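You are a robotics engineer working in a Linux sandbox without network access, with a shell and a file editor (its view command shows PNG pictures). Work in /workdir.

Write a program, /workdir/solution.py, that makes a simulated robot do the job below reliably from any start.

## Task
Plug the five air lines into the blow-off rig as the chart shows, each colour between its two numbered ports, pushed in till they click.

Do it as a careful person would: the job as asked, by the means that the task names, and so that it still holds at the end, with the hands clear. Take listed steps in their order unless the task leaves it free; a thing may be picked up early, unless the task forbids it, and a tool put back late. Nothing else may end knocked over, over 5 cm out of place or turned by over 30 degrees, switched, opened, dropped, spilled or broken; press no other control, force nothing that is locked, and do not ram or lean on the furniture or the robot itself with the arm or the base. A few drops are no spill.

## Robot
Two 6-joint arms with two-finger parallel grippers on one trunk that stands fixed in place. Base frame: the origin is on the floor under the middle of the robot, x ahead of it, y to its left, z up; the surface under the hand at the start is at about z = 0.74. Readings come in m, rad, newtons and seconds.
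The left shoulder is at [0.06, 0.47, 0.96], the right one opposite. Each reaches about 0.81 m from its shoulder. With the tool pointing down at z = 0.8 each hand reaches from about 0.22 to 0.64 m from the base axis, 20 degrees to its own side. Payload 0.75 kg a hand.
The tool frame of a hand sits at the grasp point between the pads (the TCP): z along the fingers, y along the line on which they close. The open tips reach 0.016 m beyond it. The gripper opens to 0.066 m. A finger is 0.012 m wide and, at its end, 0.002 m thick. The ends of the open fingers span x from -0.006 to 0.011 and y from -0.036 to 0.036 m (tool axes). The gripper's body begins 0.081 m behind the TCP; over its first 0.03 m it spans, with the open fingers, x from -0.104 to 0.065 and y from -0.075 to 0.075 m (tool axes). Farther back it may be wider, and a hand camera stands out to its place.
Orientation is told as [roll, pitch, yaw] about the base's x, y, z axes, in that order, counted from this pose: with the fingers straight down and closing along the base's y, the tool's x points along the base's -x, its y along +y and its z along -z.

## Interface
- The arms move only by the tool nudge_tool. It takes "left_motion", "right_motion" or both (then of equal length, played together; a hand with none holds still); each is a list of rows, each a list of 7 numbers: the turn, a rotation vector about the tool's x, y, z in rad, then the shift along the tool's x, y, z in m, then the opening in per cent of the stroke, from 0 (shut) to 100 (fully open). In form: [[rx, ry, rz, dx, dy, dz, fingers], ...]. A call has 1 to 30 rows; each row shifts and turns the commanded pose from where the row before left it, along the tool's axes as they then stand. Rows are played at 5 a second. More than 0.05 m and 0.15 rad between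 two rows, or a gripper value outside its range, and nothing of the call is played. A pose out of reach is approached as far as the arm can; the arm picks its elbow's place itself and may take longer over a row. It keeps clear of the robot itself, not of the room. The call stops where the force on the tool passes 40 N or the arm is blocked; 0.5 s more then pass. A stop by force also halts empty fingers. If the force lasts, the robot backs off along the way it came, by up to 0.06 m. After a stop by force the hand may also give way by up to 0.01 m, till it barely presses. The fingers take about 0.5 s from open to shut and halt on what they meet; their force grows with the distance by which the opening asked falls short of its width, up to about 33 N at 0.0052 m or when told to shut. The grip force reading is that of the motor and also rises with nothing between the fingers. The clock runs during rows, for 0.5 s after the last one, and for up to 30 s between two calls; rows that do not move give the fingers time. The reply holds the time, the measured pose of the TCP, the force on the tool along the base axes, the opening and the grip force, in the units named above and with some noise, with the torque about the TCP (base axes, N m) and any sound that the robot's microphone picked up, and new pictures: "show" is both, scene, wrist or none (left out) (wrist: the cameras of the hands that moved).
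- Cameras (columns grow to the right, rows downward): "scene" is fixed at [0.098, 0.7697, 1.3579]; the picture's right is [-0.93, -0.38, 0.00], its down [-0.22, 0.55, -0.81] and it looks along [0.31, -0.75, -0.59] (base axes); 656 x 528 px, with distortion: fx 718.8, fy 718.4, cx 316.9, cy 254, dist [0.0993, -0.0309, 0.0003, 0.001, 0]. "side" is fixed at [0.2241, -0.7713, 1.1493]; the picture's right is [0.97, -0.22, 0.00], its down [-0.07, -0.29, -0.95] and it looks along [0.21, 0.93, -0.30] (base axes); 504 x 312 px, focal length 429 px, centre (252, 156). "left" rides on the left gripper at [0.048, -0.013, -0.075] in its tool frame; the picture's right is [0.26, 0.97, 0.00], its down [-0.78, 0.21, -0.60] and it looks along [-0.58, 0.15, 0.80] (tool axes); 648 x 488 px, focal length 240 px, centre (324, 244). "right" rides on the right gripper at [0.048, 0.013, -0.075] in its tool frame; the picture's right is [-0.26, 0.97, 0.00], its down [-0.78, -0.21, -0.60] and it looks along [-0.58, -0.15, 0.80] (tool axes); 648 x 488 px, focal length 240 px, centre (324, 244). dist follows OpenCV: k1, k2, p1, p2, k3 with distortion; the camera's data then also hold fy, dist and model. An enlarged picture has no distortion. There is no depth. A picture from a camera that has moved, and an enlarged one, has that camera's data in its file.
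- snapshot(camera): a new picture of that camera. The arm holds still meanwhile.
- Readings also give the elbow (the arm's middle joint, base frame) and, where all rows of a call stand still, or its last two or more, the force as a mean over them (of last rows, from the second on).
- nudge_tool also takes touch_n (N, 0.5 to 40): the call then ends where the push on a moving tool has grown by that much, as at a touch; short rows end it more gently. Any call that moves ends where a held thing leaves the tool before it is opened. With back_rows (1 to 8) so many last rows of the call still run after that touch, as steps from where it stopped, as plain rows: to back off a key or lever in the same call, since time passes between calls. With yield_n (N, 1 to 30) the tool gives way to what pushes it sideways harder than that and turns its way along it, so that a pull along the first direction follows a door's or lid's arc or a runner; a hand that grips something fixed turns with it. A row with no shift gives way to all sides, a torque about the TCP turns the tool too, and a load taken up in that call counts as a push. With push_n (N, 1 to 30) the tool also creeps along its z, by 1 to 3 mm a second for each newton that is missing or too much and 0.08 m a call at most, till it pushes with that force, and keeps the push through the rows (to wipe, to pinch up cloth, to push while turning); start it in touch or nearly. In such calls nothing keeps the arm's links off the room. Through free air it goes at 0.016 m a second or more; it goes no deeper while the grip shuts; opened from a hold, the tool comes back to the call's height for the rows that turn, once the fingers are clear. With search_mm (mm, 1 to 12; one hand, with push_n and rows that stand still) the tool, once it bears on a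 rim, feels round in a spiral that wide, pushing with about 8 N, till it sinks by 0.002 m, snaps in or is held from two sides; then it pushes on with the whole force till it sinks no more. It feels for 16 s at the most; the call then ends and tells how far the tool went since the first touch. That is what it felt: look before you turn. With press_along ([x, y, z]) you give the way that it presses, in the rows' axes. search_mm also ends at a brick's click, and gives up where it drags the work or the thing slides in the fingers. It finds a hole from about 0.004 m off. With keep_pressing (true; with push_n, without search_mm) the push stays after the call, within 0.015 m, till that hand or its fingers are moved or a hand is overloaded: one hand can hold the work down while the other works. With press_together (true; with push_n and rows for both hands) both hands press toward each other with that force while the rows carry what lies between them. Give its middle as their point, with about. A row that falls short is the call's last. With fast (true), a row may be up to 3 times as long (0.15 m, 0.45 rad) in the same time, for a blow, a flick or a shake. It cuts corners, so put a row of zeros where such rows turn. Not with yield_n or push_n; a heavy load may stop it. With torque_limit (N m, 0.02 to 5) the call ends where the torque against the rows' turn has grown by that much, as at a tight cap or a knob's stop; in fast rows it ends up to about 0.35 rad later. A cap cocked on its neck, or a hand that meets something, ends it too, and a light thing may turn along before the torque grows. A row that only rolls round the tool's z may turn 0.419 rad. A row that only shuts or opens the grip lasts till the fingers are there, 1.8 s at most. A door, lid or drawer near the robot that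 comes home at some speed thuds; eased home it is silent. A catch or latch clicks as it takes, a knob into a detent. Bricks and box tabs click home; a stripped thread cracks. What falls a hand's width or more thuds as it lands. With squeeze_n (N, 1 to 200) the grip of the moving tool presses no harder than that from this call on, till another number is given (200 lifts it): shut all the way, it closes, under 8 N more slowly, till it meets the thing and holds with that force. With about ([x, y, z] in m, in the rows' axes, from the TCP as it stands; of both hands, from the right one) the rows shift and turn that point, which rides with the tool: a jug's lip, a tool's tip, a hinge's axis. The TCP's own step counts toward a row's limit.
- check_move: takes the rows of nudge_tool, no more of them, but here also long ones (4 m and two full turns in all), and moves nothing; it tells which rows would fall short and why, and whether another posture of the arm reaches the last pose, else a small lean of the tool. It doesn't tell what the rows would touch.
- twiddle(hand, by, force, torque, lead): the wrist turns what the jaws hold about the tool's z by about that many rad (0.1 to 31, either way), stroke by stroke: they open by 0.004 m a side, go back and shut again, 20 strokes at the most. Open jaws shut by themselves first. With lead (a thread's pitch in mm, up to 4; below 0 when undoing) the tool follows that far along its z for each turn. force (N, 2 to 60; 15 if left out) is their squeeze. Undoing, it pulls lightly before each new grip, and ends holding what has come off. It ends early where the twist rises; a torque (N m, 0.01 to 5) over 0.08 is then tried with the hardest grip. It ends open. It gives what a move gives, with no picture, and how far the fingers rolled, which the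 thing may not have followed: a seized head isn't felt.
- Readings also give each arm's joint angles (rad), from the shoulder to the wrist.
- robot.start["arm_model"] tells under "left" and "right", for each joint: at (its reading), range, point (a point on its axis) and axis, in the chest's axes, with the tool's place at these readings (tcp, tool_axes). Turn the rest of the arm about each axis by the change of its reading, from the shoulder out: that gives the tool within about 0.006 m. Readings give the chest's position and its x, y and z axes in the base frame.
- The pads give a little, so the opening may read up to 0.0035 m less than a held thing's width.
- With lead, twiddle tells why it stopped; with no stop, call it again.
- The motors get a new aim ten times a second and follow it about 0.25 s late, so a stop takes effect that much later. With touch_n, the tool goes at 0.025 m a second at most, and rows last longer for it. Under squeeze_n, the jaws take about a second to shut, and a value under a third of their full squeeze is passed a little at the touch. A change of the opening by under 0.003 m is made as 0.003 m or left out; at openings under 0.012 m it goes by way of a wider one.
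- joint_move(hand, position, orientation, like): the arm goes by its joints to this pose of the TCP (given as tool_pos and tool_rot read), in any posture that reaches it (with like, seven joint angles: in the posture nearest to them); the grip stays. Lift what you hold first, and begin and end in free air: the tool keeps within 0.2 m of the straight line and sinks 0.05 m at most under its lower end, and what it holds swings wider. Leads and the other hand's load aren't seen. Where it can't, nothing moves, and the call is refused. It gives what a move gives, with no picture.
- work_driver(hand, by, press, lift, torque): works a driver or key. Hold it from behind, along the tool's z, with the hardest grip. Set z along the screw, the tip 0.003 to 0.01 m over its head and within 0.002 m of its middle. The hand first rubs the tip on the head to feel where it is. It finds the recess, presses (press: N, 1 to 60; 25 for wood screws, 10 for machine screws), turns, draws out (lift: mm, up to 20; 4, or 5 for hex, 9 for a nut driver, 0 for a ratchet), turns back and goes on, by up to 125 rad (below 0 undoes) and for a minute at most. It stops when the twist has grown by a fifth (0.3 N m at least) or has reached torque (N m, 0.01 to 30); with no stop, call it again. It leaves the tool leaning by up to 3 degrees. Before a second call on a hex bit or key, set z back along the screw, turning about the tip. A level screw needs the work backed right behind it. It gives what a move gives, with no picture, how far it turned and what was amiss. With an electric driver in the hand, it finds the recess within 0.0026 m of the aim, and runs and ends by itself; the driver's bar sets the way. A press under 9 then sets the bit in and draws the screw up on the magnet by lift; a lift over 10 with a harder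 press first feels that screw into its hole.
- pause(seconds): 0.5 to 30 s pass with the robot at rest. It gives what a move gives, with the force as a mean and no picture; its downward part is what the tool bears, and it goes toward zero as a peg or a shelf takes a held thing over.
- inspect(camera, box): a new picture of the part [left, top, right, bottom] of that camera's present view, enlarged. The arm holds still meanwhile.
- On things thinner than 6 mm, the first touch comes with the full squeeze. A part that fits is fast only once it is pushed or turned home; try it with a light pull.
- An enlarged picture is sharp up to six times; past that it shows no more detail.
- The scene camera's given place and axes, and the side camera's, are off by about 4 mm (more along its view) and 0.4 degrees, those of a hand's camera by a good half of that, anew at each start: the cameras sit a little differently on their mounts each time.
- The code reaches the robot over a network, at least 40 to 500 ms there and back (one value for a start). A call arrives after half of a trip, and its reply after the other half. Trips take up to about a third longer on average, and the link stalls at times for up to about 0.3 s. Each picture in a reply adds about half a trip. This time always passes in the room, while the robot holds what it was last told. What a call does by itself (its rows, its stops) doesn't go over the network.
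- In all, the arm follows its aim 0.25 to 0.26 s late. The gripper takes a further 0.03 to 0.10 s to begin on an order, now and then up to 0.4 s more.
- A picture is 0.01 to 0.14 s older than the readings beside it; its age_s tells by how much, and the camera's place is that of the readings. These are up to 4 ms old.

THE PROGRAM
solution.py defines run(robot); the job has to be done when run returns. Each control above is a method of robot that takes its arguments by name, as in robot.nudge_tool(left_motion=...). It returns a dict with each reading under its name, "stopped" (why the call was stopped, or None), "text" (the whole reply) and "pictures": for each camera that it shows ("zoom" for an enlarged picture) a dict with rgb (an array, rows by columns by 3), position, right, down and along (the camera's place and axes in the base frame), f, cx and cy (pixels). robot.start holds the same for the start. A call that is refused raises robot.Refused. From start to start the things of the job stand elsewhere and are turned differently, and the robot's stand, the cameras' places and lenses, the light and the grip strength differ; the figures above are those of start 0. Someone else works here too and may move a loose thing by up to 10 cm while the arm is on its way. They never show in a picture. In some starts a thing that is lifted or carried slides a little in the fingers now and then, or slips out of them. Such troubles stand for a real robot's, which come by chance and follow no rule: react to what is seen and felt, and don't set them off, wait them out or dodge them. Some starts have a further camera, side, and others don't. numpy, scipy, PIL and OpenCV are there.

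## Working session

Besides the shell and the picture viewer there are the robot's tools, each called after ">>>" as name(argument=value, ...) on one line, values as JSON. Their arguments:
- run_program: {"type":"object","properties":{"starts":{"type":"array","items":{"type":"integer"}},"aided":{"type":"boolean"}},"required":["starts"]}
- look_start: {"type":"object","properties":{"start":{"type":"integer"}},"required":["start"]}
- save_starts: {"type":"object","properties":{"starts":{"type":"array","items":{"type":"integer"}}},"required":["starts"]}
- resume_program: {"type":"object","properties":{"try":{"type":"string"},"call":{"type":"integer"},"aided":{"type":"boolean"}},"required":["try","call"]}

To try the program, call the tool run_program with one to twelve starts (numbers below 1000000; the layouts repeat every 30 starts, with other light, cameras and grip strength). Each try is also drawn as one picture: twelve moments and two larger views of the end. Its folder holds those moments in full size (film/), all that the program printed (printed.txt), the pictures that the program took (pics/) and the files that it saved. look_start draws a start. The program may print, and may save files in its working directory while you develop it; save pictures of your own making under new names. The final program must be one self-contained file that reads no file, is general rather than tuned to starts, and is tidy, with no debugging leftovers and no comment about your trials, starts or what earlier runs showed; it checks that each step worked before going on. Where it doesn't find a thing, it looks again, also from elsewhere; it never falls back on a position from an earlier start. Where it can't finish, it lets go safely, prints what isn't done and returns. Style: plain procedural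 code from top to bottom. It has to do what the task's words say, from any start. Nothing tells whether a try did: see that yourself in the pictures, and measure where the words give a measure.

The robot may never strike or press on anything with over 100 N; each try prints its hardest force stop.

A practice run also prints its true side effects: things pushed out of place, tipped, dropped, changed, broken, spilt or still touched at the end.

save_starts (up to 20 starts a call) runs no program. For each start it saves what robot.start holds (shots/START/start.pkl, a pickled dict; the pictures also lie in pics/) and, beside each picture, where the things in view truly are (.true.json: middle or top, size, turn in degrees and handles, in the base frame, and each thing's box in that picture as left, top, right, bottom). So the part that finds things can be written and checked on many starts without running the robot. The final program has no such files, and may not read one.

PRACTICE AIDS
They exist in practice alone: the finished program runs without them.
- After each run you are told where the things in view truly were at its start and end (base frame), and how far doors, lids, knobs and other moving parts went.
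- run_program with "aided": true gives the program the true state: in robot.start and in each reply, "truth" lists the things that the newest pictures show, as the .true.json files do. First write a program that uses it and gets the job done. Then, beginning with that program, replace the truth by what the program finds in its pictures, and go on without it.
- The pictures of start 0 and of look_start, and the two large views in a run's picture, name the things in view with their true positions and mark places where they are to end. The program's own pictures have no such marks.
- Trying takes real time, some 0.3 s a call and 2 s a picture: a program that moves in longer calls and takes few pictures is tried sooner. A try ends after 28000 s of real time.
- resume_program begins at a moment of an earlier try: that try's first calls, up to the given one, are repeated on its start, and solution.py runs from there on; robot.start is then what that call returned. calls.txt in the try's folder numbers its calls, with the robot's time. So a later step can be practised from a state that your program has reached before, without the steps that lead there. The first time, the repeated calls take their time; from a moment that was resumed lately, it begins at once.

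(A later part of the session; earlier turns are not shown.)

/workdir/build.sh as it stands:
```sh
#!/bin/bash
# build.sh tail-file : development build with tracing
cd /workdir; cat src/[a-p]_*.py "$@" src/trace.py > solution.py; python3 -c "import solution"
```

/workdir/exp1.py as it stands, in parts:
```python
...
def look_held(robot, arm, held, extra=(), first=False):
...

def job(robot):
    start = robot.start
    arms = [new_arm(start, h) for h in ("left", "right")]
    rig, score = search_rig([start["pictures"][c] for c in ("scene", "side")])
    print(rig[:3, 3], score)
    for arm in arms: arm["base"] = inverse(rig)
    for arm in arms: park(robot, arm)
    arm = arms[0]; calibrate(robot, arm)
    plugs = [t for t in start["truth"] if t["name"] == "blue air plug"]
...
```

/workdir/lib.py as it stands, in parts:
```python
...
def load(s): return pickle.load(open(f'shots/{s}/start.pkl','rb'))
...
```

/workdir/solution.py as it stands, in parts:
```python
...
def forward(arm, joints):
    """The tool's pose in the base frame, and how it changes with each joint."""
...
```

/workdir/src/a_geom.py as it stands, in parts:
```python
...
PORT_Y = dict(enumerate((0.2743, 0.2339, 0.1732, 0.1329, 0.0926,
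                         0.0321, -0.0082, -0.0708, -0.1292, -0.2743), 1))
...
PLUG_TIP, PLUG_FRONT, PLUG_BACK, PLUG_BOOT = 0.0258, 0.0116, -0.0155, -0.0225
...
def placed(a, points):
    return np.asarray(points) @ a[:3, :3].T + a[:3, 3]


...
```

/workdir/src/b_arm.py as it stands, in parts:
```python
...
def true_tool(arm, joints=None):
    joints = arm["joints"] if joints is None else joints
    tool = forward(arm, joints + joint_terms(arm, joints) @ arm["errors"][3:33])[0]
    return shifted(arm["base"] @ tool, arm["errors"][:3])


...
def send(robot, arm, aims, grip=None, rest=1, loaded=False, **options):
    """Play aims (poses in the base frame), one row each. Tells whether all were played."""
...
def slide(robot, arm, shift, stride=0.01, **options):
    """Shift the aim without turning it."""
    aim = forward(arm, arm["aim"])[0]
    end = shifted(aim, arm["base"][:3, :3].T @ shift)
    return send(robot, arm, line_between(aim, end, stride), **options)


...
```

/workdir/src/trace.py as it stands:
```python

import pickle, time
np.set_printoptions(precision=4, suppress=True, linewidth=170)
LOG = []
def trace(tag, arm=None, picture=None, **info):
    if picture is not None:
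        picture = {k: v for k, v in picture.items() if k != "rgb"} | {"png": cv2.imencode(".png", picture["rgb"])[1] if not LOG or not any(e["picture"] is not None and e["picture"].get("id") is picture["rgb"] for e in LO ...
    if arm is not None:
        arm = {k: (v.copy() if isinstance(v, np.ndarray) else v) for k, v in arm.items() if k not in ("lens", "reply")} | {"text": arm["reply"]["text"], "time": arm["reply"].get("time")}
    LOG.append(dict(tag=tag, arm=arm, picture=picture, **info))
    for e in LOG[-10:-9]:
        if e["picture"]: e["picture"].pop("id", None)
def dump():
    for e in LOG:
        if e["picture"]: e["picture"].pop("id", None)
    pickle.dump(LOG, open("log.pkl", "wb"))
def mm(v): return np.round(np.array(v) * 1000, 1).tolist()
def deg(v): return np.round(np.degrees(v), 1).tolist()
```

View /workdir/v/a.png

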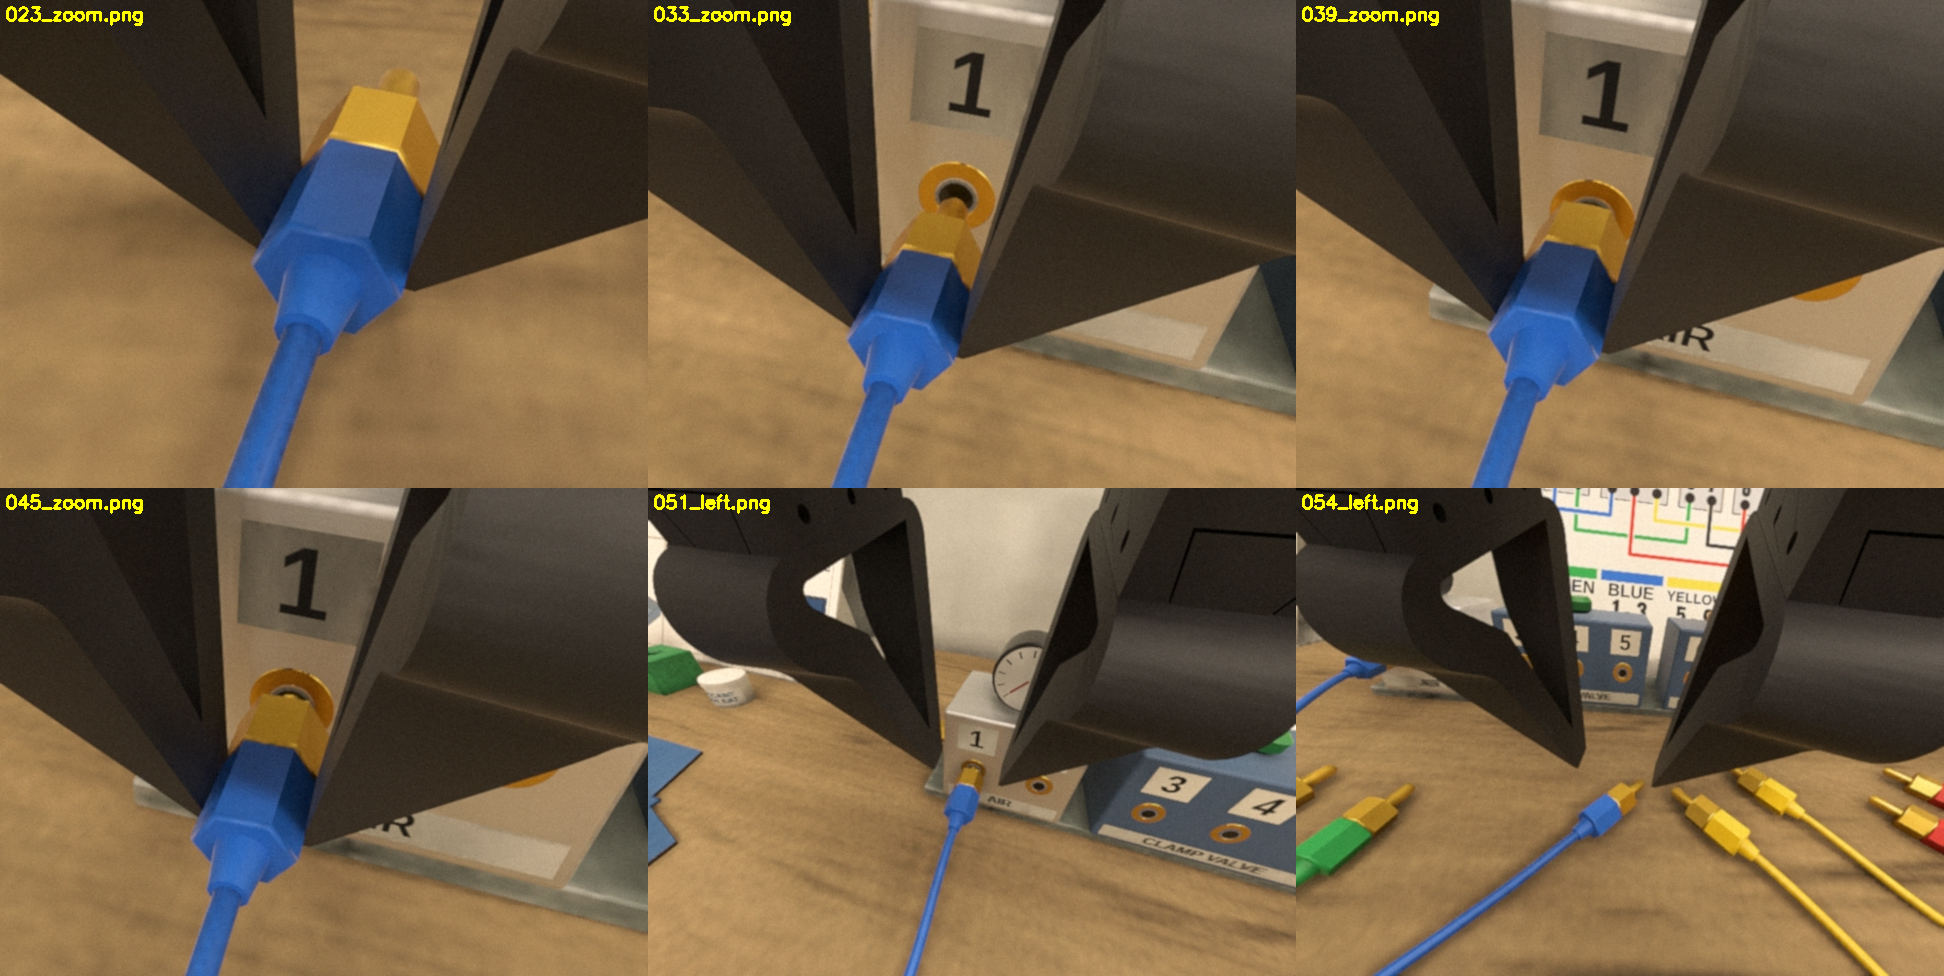

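View /workdir/runs/008_start0/film.png

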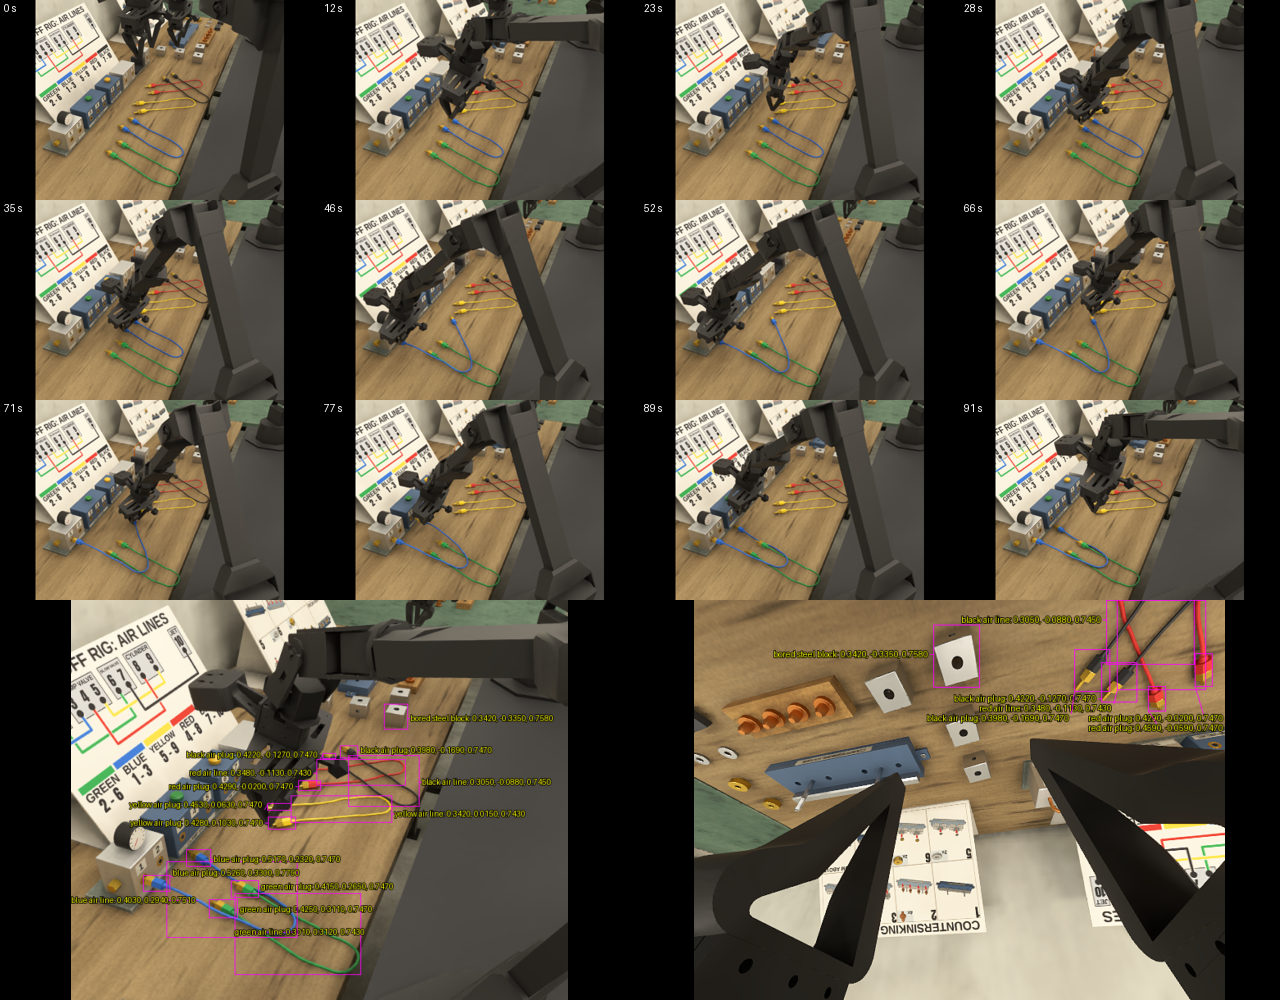

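```bash
cd /workdir; sed -n 24,50p runs/008_start0/calls.txt | cut -c1-260; python3 - <<'E'
import pickle
L=pickle.load(open('runs/008_start0/log.pkl','rb'))
for i,e in enumerate(L):
    if e['tag']=='held':
        t=e['arm']['text']; print(i,e['arm']['time'],[l for l in t.split('\n') if 'left' in l and ('force' in l or 'moment' in l)])
print([e for e in L if e['tag']=='held'][6]['arm']['text'])
E
```

```text
24 42.8 s nudge_tool
25 43.0 s inspect
26 44.4 s nudge_tool
27 44.6 s inspect
28 46.2 s nudge_tool
29 47.5 s nudge_tool
30 48.9 s nudge_tool
31 50.3 s nudge_tool
32 50.5 s inspect
33 52.2 s nudge_tool
34 53.6 s nudge_tool
35 54.9 s nudge_tool
36 56.2 s nudge_tool
37 56.5 s inspect
38 56.9 s inspect
39 58.3 s nudge_tool
40 60.7 s nudge_tool
41 62.3 s nudge_tool
42 62.6 s snapshot
43 65.7 s nudge_tool
44 65.9 s snapshot
45 67.4 s nudge_tool
46 68.6 s nudge_tool
47 69.8 s nudge_tool
48 70.9 s nudge_tool
49 72.5 s nudge_tool
50 72.7 s inspect
8 34.9 ['left_wrist_force: [-6.5, 6.0, 5.1]', 'left_mean force: [-6.96, 5.75, 5.03]', 'left_moment: [0.21, 0.25, 0.11]', 'left_grip_force: 32.9']
10 36.9 ['left_wrist_force: [-1.5, 1.9, -8.1]', 'left_moment: [-0.24, -0.26, -0.09]', 'left_grip_force: 32.6']
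12 40.0 ['left_wrist_force: [-11.4, 2.4, 4.2]', 'left_moment: [0.23, 0.28, 0.04]', 'left_grip_force: 32.5']
14 42.8 ['left_wrist_force: [-13.6, 3.6, 1.6]', 'left_moment: [-0.08, -0.29, -0.11]', 'left_grip_force: 33.0']
16 44.4 ['left_wrist_force: [-13.9, 4.2, 3.1]', 'left_moment: [-0.13, -0.31, -0.07]', 'left_grip_force: 32.7']
18 50.3 ['left_wrist_force: [-19.0, 5.0, 5.0]', 'left_mean force: [-18.58, 5.46, 5.33]', 'left_moment: [-0.12, -0.33, -0.05]', 'left_grip_force: 32.5']
20 56.2 ['left_wrist_force: [1.0, -1.2, 4.6]', 'left_mean force: [-36.16, 8.36, 12.57]', 'left_moment: [-0.03, -0.14, -0.03]', 'left_grip_force: 33.1', 'stopped in row 3 (left hand): the force on the tool passed its limit at 40 N (the readings are from after the stop); the commanded pose is now the measured one']
22 56.2 ['left_wrist_force: [1.0, -1.2, 4.6]', 'left_mean force: [-36.16, 8.36, 12.57]', 'left_moment: [-0.03, -0.14, -0.03]', 'left_grip_force: 33.1', 'stopped in row 3 (left hand): the force on the tool passed its limit at 40 N (the readings are from after the stop); the commanded pose is now the measured one']
27 72.5 ['left_wrist_force: [-9.1, 8.8, 3.9]', 'left_mean force: [-8.81, 8.57, 4.46]', 'left_moment: [-0.12, -0.05, 0.0]', 'left_grip_force: 32.9']
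29 74.5 ['left_wrist_force: [-1.8, 2.7, -8.9]', 'left_moment: [-0.18, -0.21, -0.13]', 'left_grip_force: 32.9']
31 77.2 ['left_wrist_force: [-10.6, 5.8, 3.6]', 'left_moment: [0.22, 0.22, 0.18]', 'left_grip_force: 32.9']
33 80.0 ['left_wrist_force: [-14.8, 8.8, 3.8]', 'left_moment: [-0.18, -0.26, -0.16]', 'left_grip_force: 32.8']
35 81.6 ['left_wrist_force: [-15.8, 7.3, 1.7]', 'left_moment: [-0.03, 0.07, -0.04]', 'left_grip_force: 32.7']
37 83.5 ['left_wrist_force: [-21.5, 10.3, 3.3]', 'left_mean force: [-22.4, 9.98, 3.98]', 'left_moment: [-0.23, -0.26, -0.07]', 'left_grip_force: 33.1']
time: 56.2
left_tool_pos: [0.5209, 0.332, 0.7893]
left_tool_rot: [0.007, -0.26, 0.017]
left_wrist_force: [1.0, -1.2, 4.6]
left_mean force: [-36.16, 8.36, 12.57]
left_moment: [-0.03, -0.14, -0.03]
left_grip_width: 0.0149
left_grip_force: 33.1
left_joint angles: [0.33, 0.559, 0.0, 1.742, -0.168, 0.604, 0.475]
left_elbow: [0.2581, 0.402, 1.1829]
right_tool_pos: [0.3205, -0.3312, 0.9734]
right_tool_rot: [0.018, -0.277, -0.002]
right_wrist_force: [2.5, 0.2, 2.4]
right_mean force: [2.75, 1.7, -1.37]
right_moment: [-0.12, 0.3, -0.07]
right_grip_width: 0.066
right_grip_force: 0.0
right_joint angles: [0.581, -0.318, 0.0, 2.222, -0.162, 1.0, 0.651]
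right_elbow: [0.029, -0.49, 1.2641]
left joints allow a turn about the tool's z of: [3.491, -2.443]
chest position: [-0.0002, -0.0001, 0.9601]
chest axes: [[1.0, -0.0001, 0.0003], [0.0001, 1.0, 0.0001], [-0.0003, -0.0001, 1.0]]
stops so far: 1, the hardest at 40 N
stopped in row 3 (left hand): the force on the tool passed its limit at 40 N (the readings are from after the stop); the commanded pose is now the measured one
```

```bash
cd /workdir; python3 - <<'E'
import re
s=open('exp1.py').read()
head=s[:s.index('def job(robot)')]
open('exp_common.py','w').write(head)
E
cat > exp2.py <<'E'

def restore(robot, path, index):
    e = pickle.load(open(path, "rb"))[index]
    arm = e["arm"]; arm["reply"] = robot.start
    arm["lens"] = pickle.load(open("/workdir/shots/0/start.pkl", "rb"))["pictures"][arm["hand"]]
    return arm, e

def news(r):
    return [l for l in r["text"].split("\n") if not l.startswith(("left_", "right_", "chest", "time", "left joints", "right joints", "stops so"))]

def job(robot):
    arm, e = restore(robot, "/workdir/runs/008_start0/log.pkl", 16)
    held = e["plug"]; port = 1
    tip = lambda: placed(held, X * PLUG_TIP)
    extra = [[0, PORT_Y[port] + y, z] for y in (-0.03, 0.03) for z in (-0.04, 0.035)]
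    def show(tag):
        r = arm["reply"]
        print(tag, r["time"], mm(placed(true_tool(arm), tip()) - [0, PORT_Y[port], 0]), deg((true_tool(arm) @ held)[1:3, 0]), r["left_wrist_force"], r.get("left_mean force"), r["left_moment"], r["stopped"], news(r))
    slide(robot, arm, X * 0.007, loaded=True, rest=2); show("in")
    for n in (8, 12, 16, 20, 24, 28):
        along = (true_tool(arm)[:3, :3].T @ X).tolist()
        send(robot, arm, [], rest=15, loaded=True, push_n=n, press_along=along); show(n)
        held = look_held(robot, arm, held, extra)

def run(robot):
    try: job(robot)
    finally: dump()
E
./build.sh exp_common.py exp2.py
```

```text
(no output)
```

>>> resume_program(try="008_start0", call=27)

```text
start 0: the program ran to its end; ended at 65 s after 13 calls; force stops 4, the hardest at 40 N; side effects: ar blue line a is still touched; picture: runs/009_start0/film.png
truly, at the start (base frame, m): green air line middle [0.302, 0.312, 0.743]; green air plug middle [0.425, 0.311, 0.747], turned 78.0 degrees; green air plug middle [0.415, 0.264, 0.747], turned 78.0 degrees; blue air line middle [0.321, 0.208, 0.743]; blue air plug middle [0.444, 0.201, 0.747], turned 76.0 degrees; blue air plug middle [0.432, 0.155, 0.747], turned 76.0 degrees; yellow air line middle [0.342, 0.015, 0.743]; yellow air plug middle [0.428, 0.103, 0.747], turned 129.0 degrees; yellow air plug middle [0.453, 0.063, 0.747], turned 125.0 degrees; red air line middle [0.348, -0.113, 0.743]; red air plug middle [0.429, -0.02, 0.747], turned 124.0 degrees; red air plug middle [0.459, -0.059, 0.747], turned 127.0 degrees; black air line middle [0.305, -0.088, 0.745]; black air plug middle [0.422, -0.127, 0.747], turned 61.0 degrees; black air plug middle [0.398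, -0.169, 0.747], turned 59.0 degrees; bored steel block middle [0.342, -0.335, 0.758], turned -87.0 degrees
truly, at the end (base frame, m): green air line middle [0.302, 0.312, 0.743]; green air plug middle [0.425, 0.311, 0.747], turned 78.0 degrees; green air plug middle [0.415, 0.264, 0.747], turned 78.0 degrees; blue air line middle [0.38, 0.289, 0.752]; blue air plug middle [0.527, 0.33, 0.779], turned 91.0 degrees; blue air plug middle [0.433, 0.154, 0.747], turned 46.0 degrees; yellow air line middle [0.342, 0.015, 0.743]; yellow air plug middle [0.428, 0.103, 0.747], turned 129.0 degrees; yellow air plug middle [0.453, 0.063, 0.747], turned 125.0 degrees; red air line middle [0.348, -0.113, 0.743]; red air plug middle [0.429, -0.02, 0.747], turned 124.0 degrees; red air plug middle [0.459, -0.059, 0.747], turned 127.0 degrees; black air line middle [0.305, -0.088, 0.745]; black air plug middle [0.422, -0.127, 0.747], turned 61.0 degrees; black air plug middle [0.398, -0.169, 0.747], turned 59.0 degrees; bored steel block middle [0.342, -0.335, 0.758], turned -87.0 degrees
41, -0.06] None []
 held 0.62 [0.2, 0.0, -0.5] [0.5, -3.9, -0.4] rig True 26 0.34 [-0.1, 0.2, 0.3] tip [8.3, 274.4, 0.6] dir [0.5, 3.3]
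12 54.1 [8.8, 0.1, -0.2] [0.7, 3.1] [-24.8, 5.7, 9.4] [-27.36, 6.1, 10.11] [-0.12, -0.3, -0.05] None []
 held 0.58 [0.4, -0.0, -0.6] [0.4, -1.1, -0.2] rig True 25 0.35 [-0.2, 0.0, 0.2] tip [8.0, 274.3, 0.8] dir [0.8, 4.1]
16 58.5 [10.2, 0.1, -1.4] [0.8, 3.1] [2.6, -2.3, 4.6] [-31.82, 6.76, 12.65] [0.0, -0.07, -0.13] stopped in row 15 (left hand): the force on the tool passed its limit at 40 N (the readings are from after the stop); the commanded pose is now the measured one ['stopped in row 15 (left hand): the force on the tool passed its limit at 40 N (the readings are from after the stop); the commanded pose is now the measured one']
 held 0.62 [1.8, -0.1, -2.1] [1.0, -2.0, -0.2] rig True 26 0.35 [0.1, 0.0, 0.2] tip [7.9, 274.3, 1.1] dir [0.8, 5.1]
20 60.5 [9.8, 0.1, -0.5] [0.9, 3.3] [8.3, -3.9, 4.0] [-17.99, 4.37, 5.39] [0.17, 0.39, 0.0] stopped in row 4 (left hand): the force on the tool passed its limit at 40 N (the readings are from after the stop); the commanded pose is now the measured one ['stopped in row 4 (left hand): the force on the tool passed its limit at 40 N (the readings are from after the stop); the commanded pose is now the measured one']
 held 0.61 [1.9, -0.1, -1.8] [0.6, -0.6, -0.1] rig True 28 0.39 [0.1, 0.1, 0.2] tip [7.7, 274.1, 1.2] dir [0.8, 3.9]
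24 62.5 [10.4, -0.1, -0.7] [1.0, 2.1] [11.2, -3.0, 3.4] [-15.7, 3.74, 4.06] [0.08, 0.4, 0.08] stopped in row 5 (left hand): the force on the tool passed its limit at 40 N (the readings are from after the stop); the commanded pose is now the measured one ['stopped in row 5 (left hand): the force on the tool passed its limit at 40 N (the readings are from after the stop); the commanded pose is now the measured one']
 held 0.57 [2.2, 0.1, -1.3] [0.5, -1.0, -0.3] rig True 29 0.42 [0.1, -0.0, 0.1] tip [8.0, 274.3, 0.5] dir [1.2, 3.0]
28 64.6 [9.8, -0.2, -0.9] [0.8, 1.0] [9.7, -2.0, 3.9] [-14.38, 3.91, 3.63] [0.13, 0.37, 0.01] stopped in row 5 (left hand): the force on the tool passed its limit at 40 N (the readings are from after the stop); the commanded pose is now the measured one ['stopped in row 5 (left hand): the force on the tool passed its limit at 40 N (the readings are from after the stop); the commanded pose is now the measured one']
 held 0.54 [1.6, 0.0, -1.0] [0.7, -0.7, -0.7] rig True 29 0.43 [-0.0, 0.2, 0.1] tip [8.1, 274.4, 0.1] dir [1.4, 1.7]
```

```bash
cd /workdir; head -4 runs/009_start0/printed.txt | cut -c1-400; ls runs/009_start0/pics runs/009_start0/film; python3 - <<'E'
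import json
print(json.dumps(json.load(open('shots/0/pics/000_scene.true.json')))[:1800])
E
```

```text
in 46.1 [3.3, -0.1, 0.3] [0.2, 0.2] [-16.0, 4.9, 3.7] [-16.03, 4.31, 4.28] [-0.1, -0.33, -0.05] None []
8 49.9 [8.8, -0.1, -1.8] [0.3, -0.5] [-25.5, 6.2, 7.9] [-21.84, 5.27, 6.93] [-0.1, -0.41, -0.06] None []
 held 0.62 [0.2, 0.0, -0.5] [0.5, -3.9, -0.4] rig True 26 0.34 [-0.1, 0.2, 0.3] tip [8.3, 274.4, 0.6] dir [0.5, 3.3]
12 54.1 [8.8, 0.1, -0.2] [0.7, 3.1] [-24.8, 5.7, 9.4] [-27.36, 6.1, 10.11] [-0.12, -0.3, -0.05] None []
runs/009_start0/film:
00_0s.png
01_12s.png
02_18s.png
03_23s.png
04_28s.png
05_35s.png
06_35s.png
07_40s.png
08_46s.png
09_54s.png
10_61s.png
11_65s.png

runs/009_start0/pics:
034_zoom.json
034_zoom.png
038_zoom.json
038_zoom.png
041_zoom.json
041_zoom.png
043_zoom.json
043_zoom.png
046_zoom.json
046_zoom.png
048_zoom.json
048_zoom.png
050_zoom.json
050_zoom.png
{"time_s": 0.0, "things": [{"name": "green air line", "centre": [0.302, 0.312, 0.743], "corners": [[0.219, 0.308, 0.742], [0.392, 0.269, 0.747], [0.402, 0.316, 0.747], [0.226, 0.343, 0.742]], "top_z": 0.747, "box": [216, 387, 382, 494]}, {"name": "green air plug", "centre": [0.425, 0.311, 0.747], "size": [0.016, 0.014, 0.049], "yaw": 78.0, "tilt": 90, "foot_top_z": [0.74, 0.754], "box": [182, 395, 219, 420]}, {"name": "green air plug", "centre": [0.415, 0.264, 0.747], "size": [0.016, 0.014, 0.049], "yaw": 78.0, "tilt": 90, "foot_top_z": [0.74, 0.754], "box": [211, 370, 247, 392]}, {"name": "blue air line", "centre": [0.321, 0.208, 0.743], "corners": [[0.236, 0.218, 0.742], [0.409, 0.161, 0.747], [0.421, 0.207, 0.747], [0.244, 0.245, 0.742]], "top_z": 0.747, "box": [246, 325, 391, 417]}, {"name": "blue air plug", "centre": [0.444, 0.201, 0.747], "size": [0.016, 0.014, 0.049], "yaw": 76.0,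 "tilt": 90, "foot_top_z": [0.74, 0.754], "box": [216, 329, 249, 351]}, {"name": "blue air plug", "centre": [0.432, 0.155, 0.747], "size": [0.016, 0.014, 0.049], "yaw": 76.0, "tilt": 90, "foot_top_z": [0.74, 0.754], "box": [242, 309, 274, 329]}, {"name": "yellow air line", "centre": [0.342, 0.015, 0.743], "corners": [[0.265, -0.012, 0.742], [0.29, -0.043, 0.742], [0.434, 0.05, 0.747], [0.409, 0.089, 0.747]], "top_z": 0.747, "box": [290, 258, 423, 293]}, {"name": "yellow air plug", "centre": [0.428, 0.103, 0.747], "size": [0.016, 0.014, 0.049], "yaw": 129.0, "tilt": 90, "foot_top_z": [0.74, 0.754], "box": [259, 286, 296, 302]}, {"name": "yellow air plug", "centre": [0.453, 0.063, 0.747], "size": [0.016, 0.014, 0.049], "yaw": 125.0, "tilt": 90, "foot_top_z": [0.74, 0.754], "box": [255, 266, 290, 280]}, {"name": "red air line", "centre": [0.348, -0.113, 0.743], "corners": [[0.274, -0.146, 0
```

```bash
cd /workdir; python3 - <<'E'
import cv2,numpy as np
a=cv2.imread('runs/009_start0/pics/034_zoom.png')[::-1,::-1]; b=cv2.imread('runs/009_start0/pics/050_zoom.png')[::-1,::-1]
c=cv2.imread('runs/008_start0/film/10_89s.png'); print(c.shape)
c=cv2.resize(c[310:450,20:206],(648,488),interpolation=cv2.INTER_CUBIC)
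cv2.imwrite('v/a.png',np.hstack([a,b,c]))
E
```

```text
(400, 640, 3)
```

View /workdir/v/a.png

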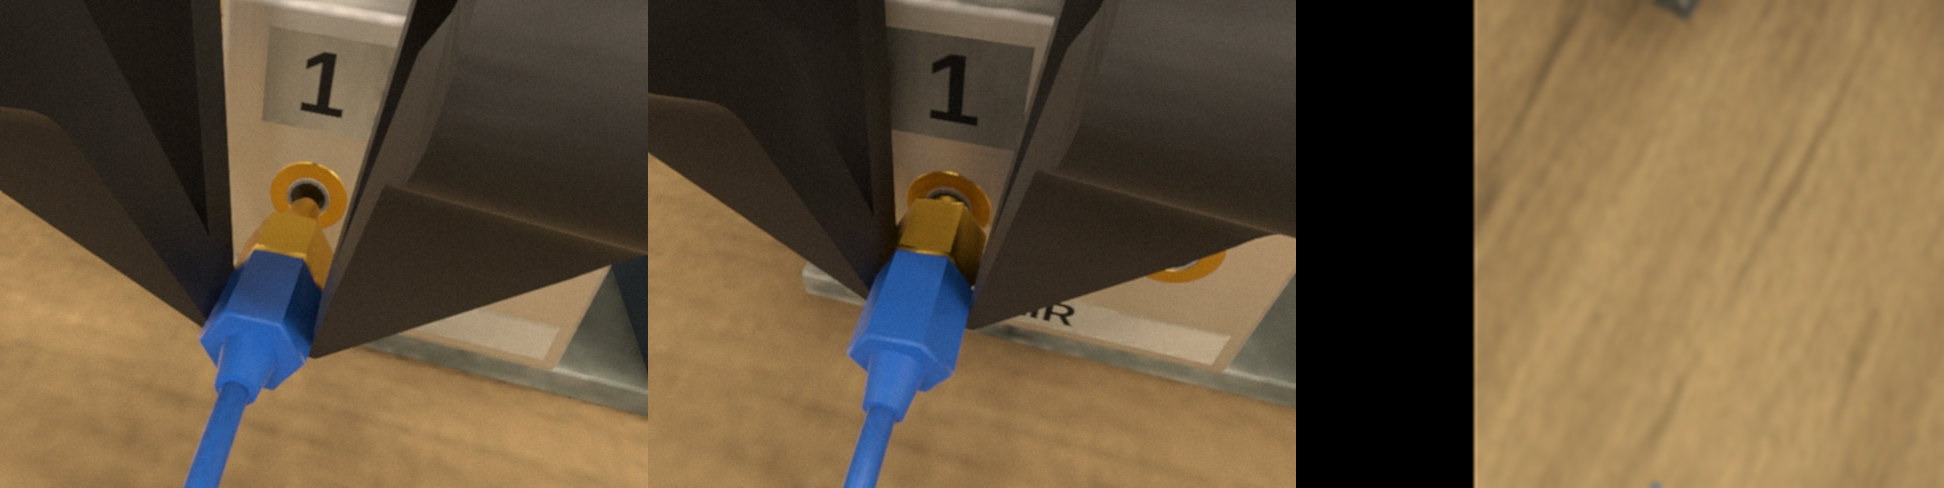

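```bash
cd /workdir; python3 - <<'E'
s=open('exp2.py').read()
i=s.index('def job(robot)')
open('exp_common.py','a').write(s[:i])
s=s[i:]
a=s.index('    for n in (8'); b=s.index('def run')
s=s[:a]+'''    keys = set(arm["reply"])
    for i in range(5):
        slide(robot, arm, X * 0.002, loaded=True, rest=2); show(i); print(set(arm["reply"]) - keys)
    print(arm["reply"]["text"], keys)
    for i in range(9):
        slide(robot, arm, -X * 0.003, loaded=True, rest=2); show(-i)
    held = look_held(robot, arm, held, extra)

'''+s[b:]
open('exp2.py','w').write(s)
E
./build.sh exp_common.py exp2.py
```

```text
(no output)
```

>>> resume_program(try="008_start0", call=27)

```text
start 0: the program ran to its end; ended at 66 s after 16 calls; force stops 0; side effects: ar blue line a is still touched; picture: runs/010_start0/film.png
truly, at the start (base frame, m): green air line middle [0.302, 0.312, 0.743]; green air plug middle [0.425, 0.311, 0.747], turned 78.0 degrees; green air plug middle [0.415, 0.264, 0.747], turned 78.0 degrees; blue air line middle [0.321, 0.208, 0.743]; blue air plug middle [0.444, 0.201, 0.747], turned 76.0 degrees; blue air plug middle [0.432, 0.155, 0.747], turned 76.0 degrees; yellow air line middle [0.342, 0.015, 0.743]; yellow air plug middle [0.428, 0.103, 0.747], turned 129.0 degrees; yellow air plug middle [0.453, 0.063, 0.747], turned 125.0 degrees; red air line middle [0.348, -0.113, 0.743]; red air plug middle [0.429, -0.02, 0.747], turned 124.0 degrees; red air plug middle [0.459, -0.059, 0.747], turned 127.0 degrees; black air line middle [0.305, -0.088, 0.745]; black air plug middle [0.422, -0.127, 0.747], turned 61.0 degrees; black air plug middle [0.398, -0.169, 0.747], turned 59.0 degrees; bored steel block middle [0.342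, -0.335, 0.758], turned -87.0 degrees
truly, at the end (base frame, m): green air line middle [0.302, 0.312, 0.743]; green air plug middle [0.425, 0.311, 0.747], turned 78.0 degrees; green air plug middle [0.415, 0.264, 0.747], turned 78.0 degrees; blue air line middle [0.367, 0.287, 0.748]; blue air plug middle [0.503, 0.332, 0.768], turned 90.0 degrees; blue air plug middle [0.433, 0.154, 0.747], turned 42.0 degrees; yellow air line middle [0.342, 0.015, 0.743]; yellow air plug middle [0.428, 0.103, 0.747], turned 129.0 degrees; yellow air plug middle [0.453, 0.063, 0.747], turned 125.0 degrees; red air line middle [0.348, -0.113, 0.743]; red air plug middle [0.429, -0.02, 0.747], turned 124.0 degrees; red air plug middle [0.459, -0.059, 0.747], turned 127.0 degrees; black air line middle [0.305, -0.088, 0.745]; black air plug middle [0.422, -0.127, 0.747], turned 61.0 degrees; black air plug middle [0.398, -0.169, 0.747], turned 59.0 degrees; bored steel block middle [0.342, -0.335, 0.758], turned -87.0 degrees
 -0.05] None []
set()
4 53.0 [8.9, -0.4, -2.0] [0.5, -0.6] [-26.4, 6.0, 8.8] [-25.93, 6.78, 8.81] [-0.1, -0.39, -0.05] None []
set()
time: 53.0
left_tool_pos: [0.52, 0.3319, 0.7905]
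left_tool_rot: [0.003, -0.279, 0.017]
left_wrist_force: [-26.4, 6.0, 8.8]
left_mean force: [-25.93, 6.78, 8.81]
left_moment: [-0.1, -0.39, -0.05]
left_grip_width: 0.0149
left_grip_force: 33.1
left_joint angles: [0.332, 0.548, 0.0, 1.765, -0.178, 0.576, 0.485]
left_elbow: [0.256, 0.4029, 1.1849]
right_tool_pos: [0.3203, -0.331, 0.9732]
right_tool_rot: [0.019, -0.278, -0.001]
right_wrist_force: [3.5, 1.8, -1.1]
right_mean force: [3.0, 1.56, -1.25]
right_moment: [0.01, 0.04, -0.02]
right_grip_width: 0.066
right_grip_force: 0.1
right_joint angles: [0.581, -0.318, 0.0, 2.222, -0.161, 1.0, 0.651]
right_elbow: [0.029, -0.4899, 1.2642]
left joints allow a turn about the tool's z of: [3.491, -2.443]
chest position: [-0.0003, -0.0, 0.9601]
chest axes: [[1.0, 0.0, 0.0004], [0.0, 1.0, 0.0], [-0.0004, 0.0, 1.0]] {'left_tool_pos', 'chest position', 'chest axes', 'left_grip_force', 'right_mean force', 'left_grip_width', 'right_tool_pos', 'right_grip_width', 'right_wrist_force', 'right_tool_rot', 'text', 'left_mean force', 'left_elbow', 'pictures', 'stopped', 'right_moment', 'left_wrist_force', 'right_joint angles', 'left_moment', 'left_joint angles', 'time', "left joints allow a turn about the tool's z of", 'right_grip_force', 'right_elbow', 'left_tool_rot'}
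0 54.4 [8.9, -0.4, -2.1] [0.5, -0.6] [-5.7, 0.9, 8.1] [-6.66, 0.68, 8.38] [0.15, 0.38, 0.16] None []
-1 55.7 [8.9, -0.1, -2.6] [0.4, -0.4] [2.4, -0.6, 8.2] [2.72, -1.35, 7.9] [0.14, 0.34, 0.16] None []
-2 57.1 [8.7, 0.1, -2.3] [0.4, 0.2] [10.4, -3.1, 3.3] [10.42, -3.4, 3.77] [0.14, 0.3, 0.11] None []
-3 58.4 [8.3, 0.0, -2.0] [0.2, 0.6] [19.8, -5.4, -1.6] [18.85, -5.02, -1.19] [0.07, 0.34, 0.04] None []
-4 59.8 [8.1, -0.0, -1.7] [0.1, 1.0] [23.6, -5.7, -3.9] [23.74, -6.17, -2.96] [0.1, 0.32, 0.08] None []
-5 61.1 [3.0, 0.1, -2.8] [0.1, 0.7] [14.1, -3.1, -1.1] [16.44, -4.5, -2.03] [-0.15, -0.38, -0.1] None []
-6 62.5 [-5.3, 1.3, -8.6] [0.2, -0.5] [10.3, -3.7, -3.4] [10.54, -3.01, -3.6] [-0.01, 0.13, 0.02] None []
-7 63.8 [-10.7, 1.1, -11.9] [0.1, -1.0] [11.2, -3.5, -5.7] [12.05, -3.3, -5.35] [0.1, 0.21, 0.02] None []
-8 65.2 [-14.6, 1.9, -13.8] [0.2, -1.2] [13.7, -3.7, -6.7] [13.49, -4.3, -6.5] [0.06, 0.29, 0.07] None []
 held 0.65 [0.3, -0.1, -1.0] [1.7, -6.1, -0.4] rig True 25 0.36 [0.2, 0.2, 0.1] tip [-15.1, 276.4, -10.1] dir [0.1, 5.0]
```

```bash
cd /workdir; cat runs/010_start0/printed.txt | cut -c1-700
```

```text
in 46.1 [3.1, 0.0, 0.2] [0.2, 0.2] [-16.9, 4.7, 4.3] [-15.88, 4.43, 4.09] [-0.09, -0.32, -0.07] None []
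0 47.5 [4.4, -0.1, 0.3] [0.2, 0.0] [-18.5, 5.2, 4.8] [-18.41, 4.93, 5.1] [-0.13, -0.35, -0.05] None []
set()
1 48.9 [6.1, 0.1, 0.3] [0.2, 0.1] [-15.4, 4.0, 5.1] [-17.18, 4.33, 4.87] [0.04, -0.11, -0.01] None []
set()
2 50.3 [7.7, 0.0, -0.3] [0.4, -0.1] [-20.4, 5.9, 6.7] [-19.91, 5.52, 6.03] [-0.1, -0.4, -0.02] None []
set()
3 51.6 [8.7, -0.4, -1.4] [0.4, -0.2] [-22.9, 5.9, 8.0] [-23.17, 5.72, 7.0] [-0.1, -0.37, -0.05] None []
set()
4 53.0 [8.9, -0.4, -2.0] [0.5, -0.6] [-26.4, 6.0, 8.8] [-25.93, 6.78, 8.81] [-0.1, -0.39, -0.05] None []
set()
time: 53.0
left_tool_pos: [0.52, 0.3319, 0.7905]
left_tool_rot: [0.003, -0.279, 0.017]
left_wrist_force: [-26.4, 6.0, 8.8]
left_mean force: [-25.93, 6.78, 8.81]
left_moment: [-0.1, -0.39, -0.05]
left_grip_width: 0.0149
left_grip_force: 33.1
left_joint angles: [0.332, 0.548, 0.0, 1.765, -0.178, 0.576, 0.485]
left_elbow: [0.256, 0.4029, 1.1849]
right_tool_pos: [0.3203, -0.331, 0.9732]
right_tool_rot: [0.019, -0.278, -0.001]
right_wrist_force: [3.5, 1.8, -1.1]
right_mean force: [3.0, 1.56, -1.25]
right_moment: [0.01, 0.04, -0.02]
right_grip_width: 0.066
right_grip_force: 0.1
right_joint angles: [0.581, -0.318, 0.0, 2.222, -0.161, 1.0, 0.651]
right_elbow: [0.029, -0.4899, 1.2642]
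left joints allow a turn about the tool's z of: [3.491, -2.443]
chest position: [-0.0003, -0.0, 0.9601]
chest axes: [[1.0, 0.0, 0.0004], [0.0, 1.0, 0.0], [-0.0004, 0.0, 1.0]] {'left_tool_pos', 'chest position', 'chest axes', 'left_grip_force', 'right_mean force', 'left_grip_width', 'right_tool_pos', 'right_grip_width', 'right_wrist_force', 'right_tool_rot', 'text', 'left_mean force', 'left_elbow', 'pictures', 'stopped', 'right_moment', 'left_wrist_force', 'right_joint angles', 'left_moment', 'left_joint angles', 'time', "left joints allow a turn about the tool's z of", 'right_grip_force', 'right_elbow', 'left_tool_rot'}
0 54.4 [8.9, -0.4, -2.1] [0.5, -0.6] [-5.7, 0.9, 8.1] [-6.66, 0.68, 8.38] [0.15, 0.38, 0.16] None []
-1 55.7 [8.9, -0.1, -2.6] [0.4, -0.4] [2.4, -0.6, 8.2] [2.72, -1.35, 7.9] [0.14, 0.34, 0.16] None []
-2 57.1 [8.7, 0.1, -2.3] [0.4, 0.2] [10.4, -3.1, 3.3] [10.42, -3.4, 3.77] [0.14, 0.3, 0.11] None []
-3 58.4 [8.3, 0.0, -2.0] [0.2, 0.6] [19.8, -5.4, -1.6] [18.85, -5.02, -1.19] [0.07, 0.34, 0.04] None []
-4 59.8 [8.1, -0.0, -1.7] [0.1, 1.0] [23.6, -5.7, -3.9] [23.74, -6.17, -2.96] [0.1, 0.32, 0.08] None []
-5 61.1 [3.0, 0.1, -2.8] [0.1, 0.7] [14.1, -3.1, -1.1] [16.44, -4.5, -2.03] [-0.15, -0.38, -0.1] None []
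-6 62.5 [-5.3, 1.3, -8.6] [0.2, -0.5] [10.3, -3.7, -3.4] [10.54, -3.01, -3.6] [-0.01, 0.13, 0.02] None []
-7 63.8 [-10.7, 1.1, -11.9] [0.1, -1.0] [11.2, -3.5, -5.7] [12.05, -3.3, -5.35] [0.1, 0.21, 0.02] None []
-8 65.2 [-14.6, 1.9, -13.8] [0.2, -1.2] [13.7, -3.7, -6.7] [13.49, -4.3, -6.5] [0.06, 0.29, 0.07] None []
 held 0.65 [0.3, -0.1, -1.0] [1.7, -6.1, -0.4] rig True 25 0.36 [0.2, 0.2, 0.1] tip [-15.1, 276.4, -10.1] dir [0.1, 5.0]
```

```bash
cd /workdir; cat > t15.py <<'E'
import pickle,glob,re,sys
from solution import *
def rd(t,k):
    m=re.search(k+r': (\[.*?\])',t); return np.array(eval(m.group(1))) if m else None
rows=[]
for p in ['runs/008_start0','runs/009_start0','runs/010_start0','runs/007_start1']:
    try: L=pickle.load(open(p+'/log.pkl','rb'))
    except Exception as ex: print(p,ex); continue
    for e in L:
        if not isinstance(e,dict) or e.get('tag')!='rig': continue
        a=e['arm']; t=a['text']
        if 'stopped in' in t or p.endswith('009_start0'): continue
        F=rd(t,a['hand']+'_wrist_force'); M=rd(t,a['hand']+'_moment')
        J=forward(a,a['joints'])[1]
        tau=-J.T@np.r_[F,M]
        rows.append((tau,a['aim']-a['joints']))
        print(p[5:8],np.round(tau,2),mm(a['aim']-a['joints']))
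a=pickle.load(open('runs/008_start0/log.pkl','rb'))[18]['arm']; J=forward(a,a['joints'])[1]
for F,M,d in [([-13.05,3.71,2.33],[-0.11,-0.3,-0.09],[-1.5,5.2,-1.1,-7.7,3.3,2.2]),([-18.58,5.46,5.33],[-0.12,-0.33,-0.05],[-3.0,8.8,-5.1,-9.2,-3.9,0.9]),([-27.4,6.72,8.9],[-0.11,-0.36,0.0],[-6.3,9.2,-10.1,-12.8,-13.7,-0.6]),([-32.13,7.99,10.6],[-0.11,-0.35,-0.03],[-8.2,11.1,-14.6,-13.3,-18.8,-3.3])]:
    print(np.round(-J.T@np.r_[F,M],2),d)
print(J)
E
python3 t15.py
```

```text
008 [ 1.53  0.33 -3.47 -0.36 -2.35 -0.04] [7.1, 8.3, -7.1, -2.4, -3.9, 8.5]
008 [-0.05 -1.7  -5.41 -0.17 -2.92  0.01] [-2.9, 5.0, -0.7, 3.4, -6.1, -2.2]
008 [-1.08 -0.26  4.45  0.02  3.42 -0.02] [-2.8, -27.6, 11.3, 1.3, -0.9, 4.3]
008 [-0.83 -0.8   3.76  0.03  2.05  0.  ] [-5.5, -28.7, 12.8, 7.4, -8.9, -9.0]
008 [-0.06  2.08  1.42  0.06  0.12 -0.03] [-1.1, 9.8, 2.6, 7.2, 1.2, -4.6]
008 [ 0.69  0.25 -2.77 -0.13 -1.77 -0.05] [-2.6, 8.8, -1.4, 9.0, -6.3, -9.0]
008 [ 0.24 -3.71 -2.82 -0.12 -0.5   0.03] [-0.3, -23.3, -10.0, 2.2, 4.3, -4.5]
008 [-0.49 -0.39 -3.95 -0.22 -2.27  0.03] [-1.1, 12.0, -10.0, -9.0, 5.1, 9.0]
008 [-0.37 -1.33 -4.93 -0.19 -2.23  0.08] [-1.2, 7.6, -5.2, -7.5, 5.0, 8.9]
008 [-0.1  -0.66 -4.64 -0.19 -2.23  0.03] [-1.9, 5.6, -3.3, -6.9, 5.0, 1.0]
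008 [-0.37 -0.55 -6.03 -0.31 -3.09  0.01] [-3.0, 8.8, -5.1, -9.2, -3.9, 0.9]
008 [ 0.2   2.81  2.65  0.22  0.58 -0.04] [-8.0, 12.0, -7.6, 9.0, -8.9, -9.0]
008 [ 0.4  -0.56 -4.07 -0.23 -2.06 -0.03] [-5.3, 8.4, -4.3, 5.6, -5.6, -0.9]
008 [ 0.3  -4.48 -3.46 -0.09 -0.75  0.09] [-2.8, -31.0, -7.6, 4.9, 4.7, -5.8]
008 [ 0.19 -0.58 -3.99 -0.44 -2.29 -0.08] [-8.0, 11.7, -10.0, 6.4, -1.5, -9.0]
008 [ 0.26 -0.73 -5.24 -0.35 -2.56  0.07] [-8.0, 9.0, -10.0, 8.6, 6.0, -9.0]
008 [-0.48 -2.16 -6.19 -0.69 -2.93  0.03] [-8.0, 6.1, -10.0, 2.0, 1.9, -5.7]
008 [-0.5  -2.07 -7.79 -0.84 -3.66 -0.03] [-10.0, 8.0, -12.1, -0.7, -2.5, -9.8]
010 [ 0.31 -0.79  3.81  0.15  2.07 -0.05] [1.4, -28.5, 10.5, -9.6, -3.4, 8.5]
[-0.18 -0.84 -4.4  -0.17 -2.12  0.05] [-1.5, 5.2, -1.1, -7.7, 3.3, 2.2]
[-0.1  -0.35 -5.84 -0.24 -3.04  0.01] [-3.0, 8.8, -5.1, -9.2, -3.9, 0.9]
[-0.69 -0.08 -8.3  -0.5  -4.46 -0.04] [-6.3, 9.2, -10.1, -12.8, -13.7, -0.6]
[-0.79 -0.1  -9.77 -0.56 -5.3  -0.01] [-8.2, 11.1, -14.6, -13.3, -18.8, -3.3]
[[-0.1375 -0.1586 -0.3738 -0.0464 -0.1702 -0.0001]
 [-0.4581  0.0547  0.1289 -0.0938  0.0916  0.0001]
 [-0.     -0.4779 -0.2737 -0.0143 -0.0503 -0.    ]
 [ 0.      0.3261  0.3261 -0.6931  0.4383 -0.2851]
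 [ 0.      0.9453  0.9453  0.2391  0.8887 -0.0043]
 [-1.      0.     -0.      0.68    0.1343  0.9585]]
```

```bash
cd /workdir; python3 - <<'E'
s=open('exp2.py').read()
a=s.index('    keys = set'); b=s.index('def run')
s=s[:a]+'''    K = np.array([90, 150, 400, 70, 145, 30.])
    slide(robot, arm, X * 0.003, loaded=True, rest=2); show("in")
    for i in range(10):
        tool, J = forward(arm, arm["joints"])
        off = placed(true_tool(arm), tip()) - [0, PORT_Y[port], 0]
        dq = J[:3].T @ (X * 2.5) / K + np.linalg.solve(J, np.r_[0.0007, -0.7 * off[1:], 0, 0, 0])
        ok = send(robot, arm, [forward(arm, arm["aim"] + dq)[0]], loaded=True, rest=2); show(i); print("     ", mm(arm["aim"] - arm["joints"]), mm(arm["joints"]))
        if i % 3 == 2: look_held(robot, arm, held, extra)
        if not ok: break
    held = look_held(robot, arm, held, extra)

'''+s[b:]
open('exp2.py','w').write(s)
E
./build.sh exp_common.py exp2.py
```

```text
(no output)
```

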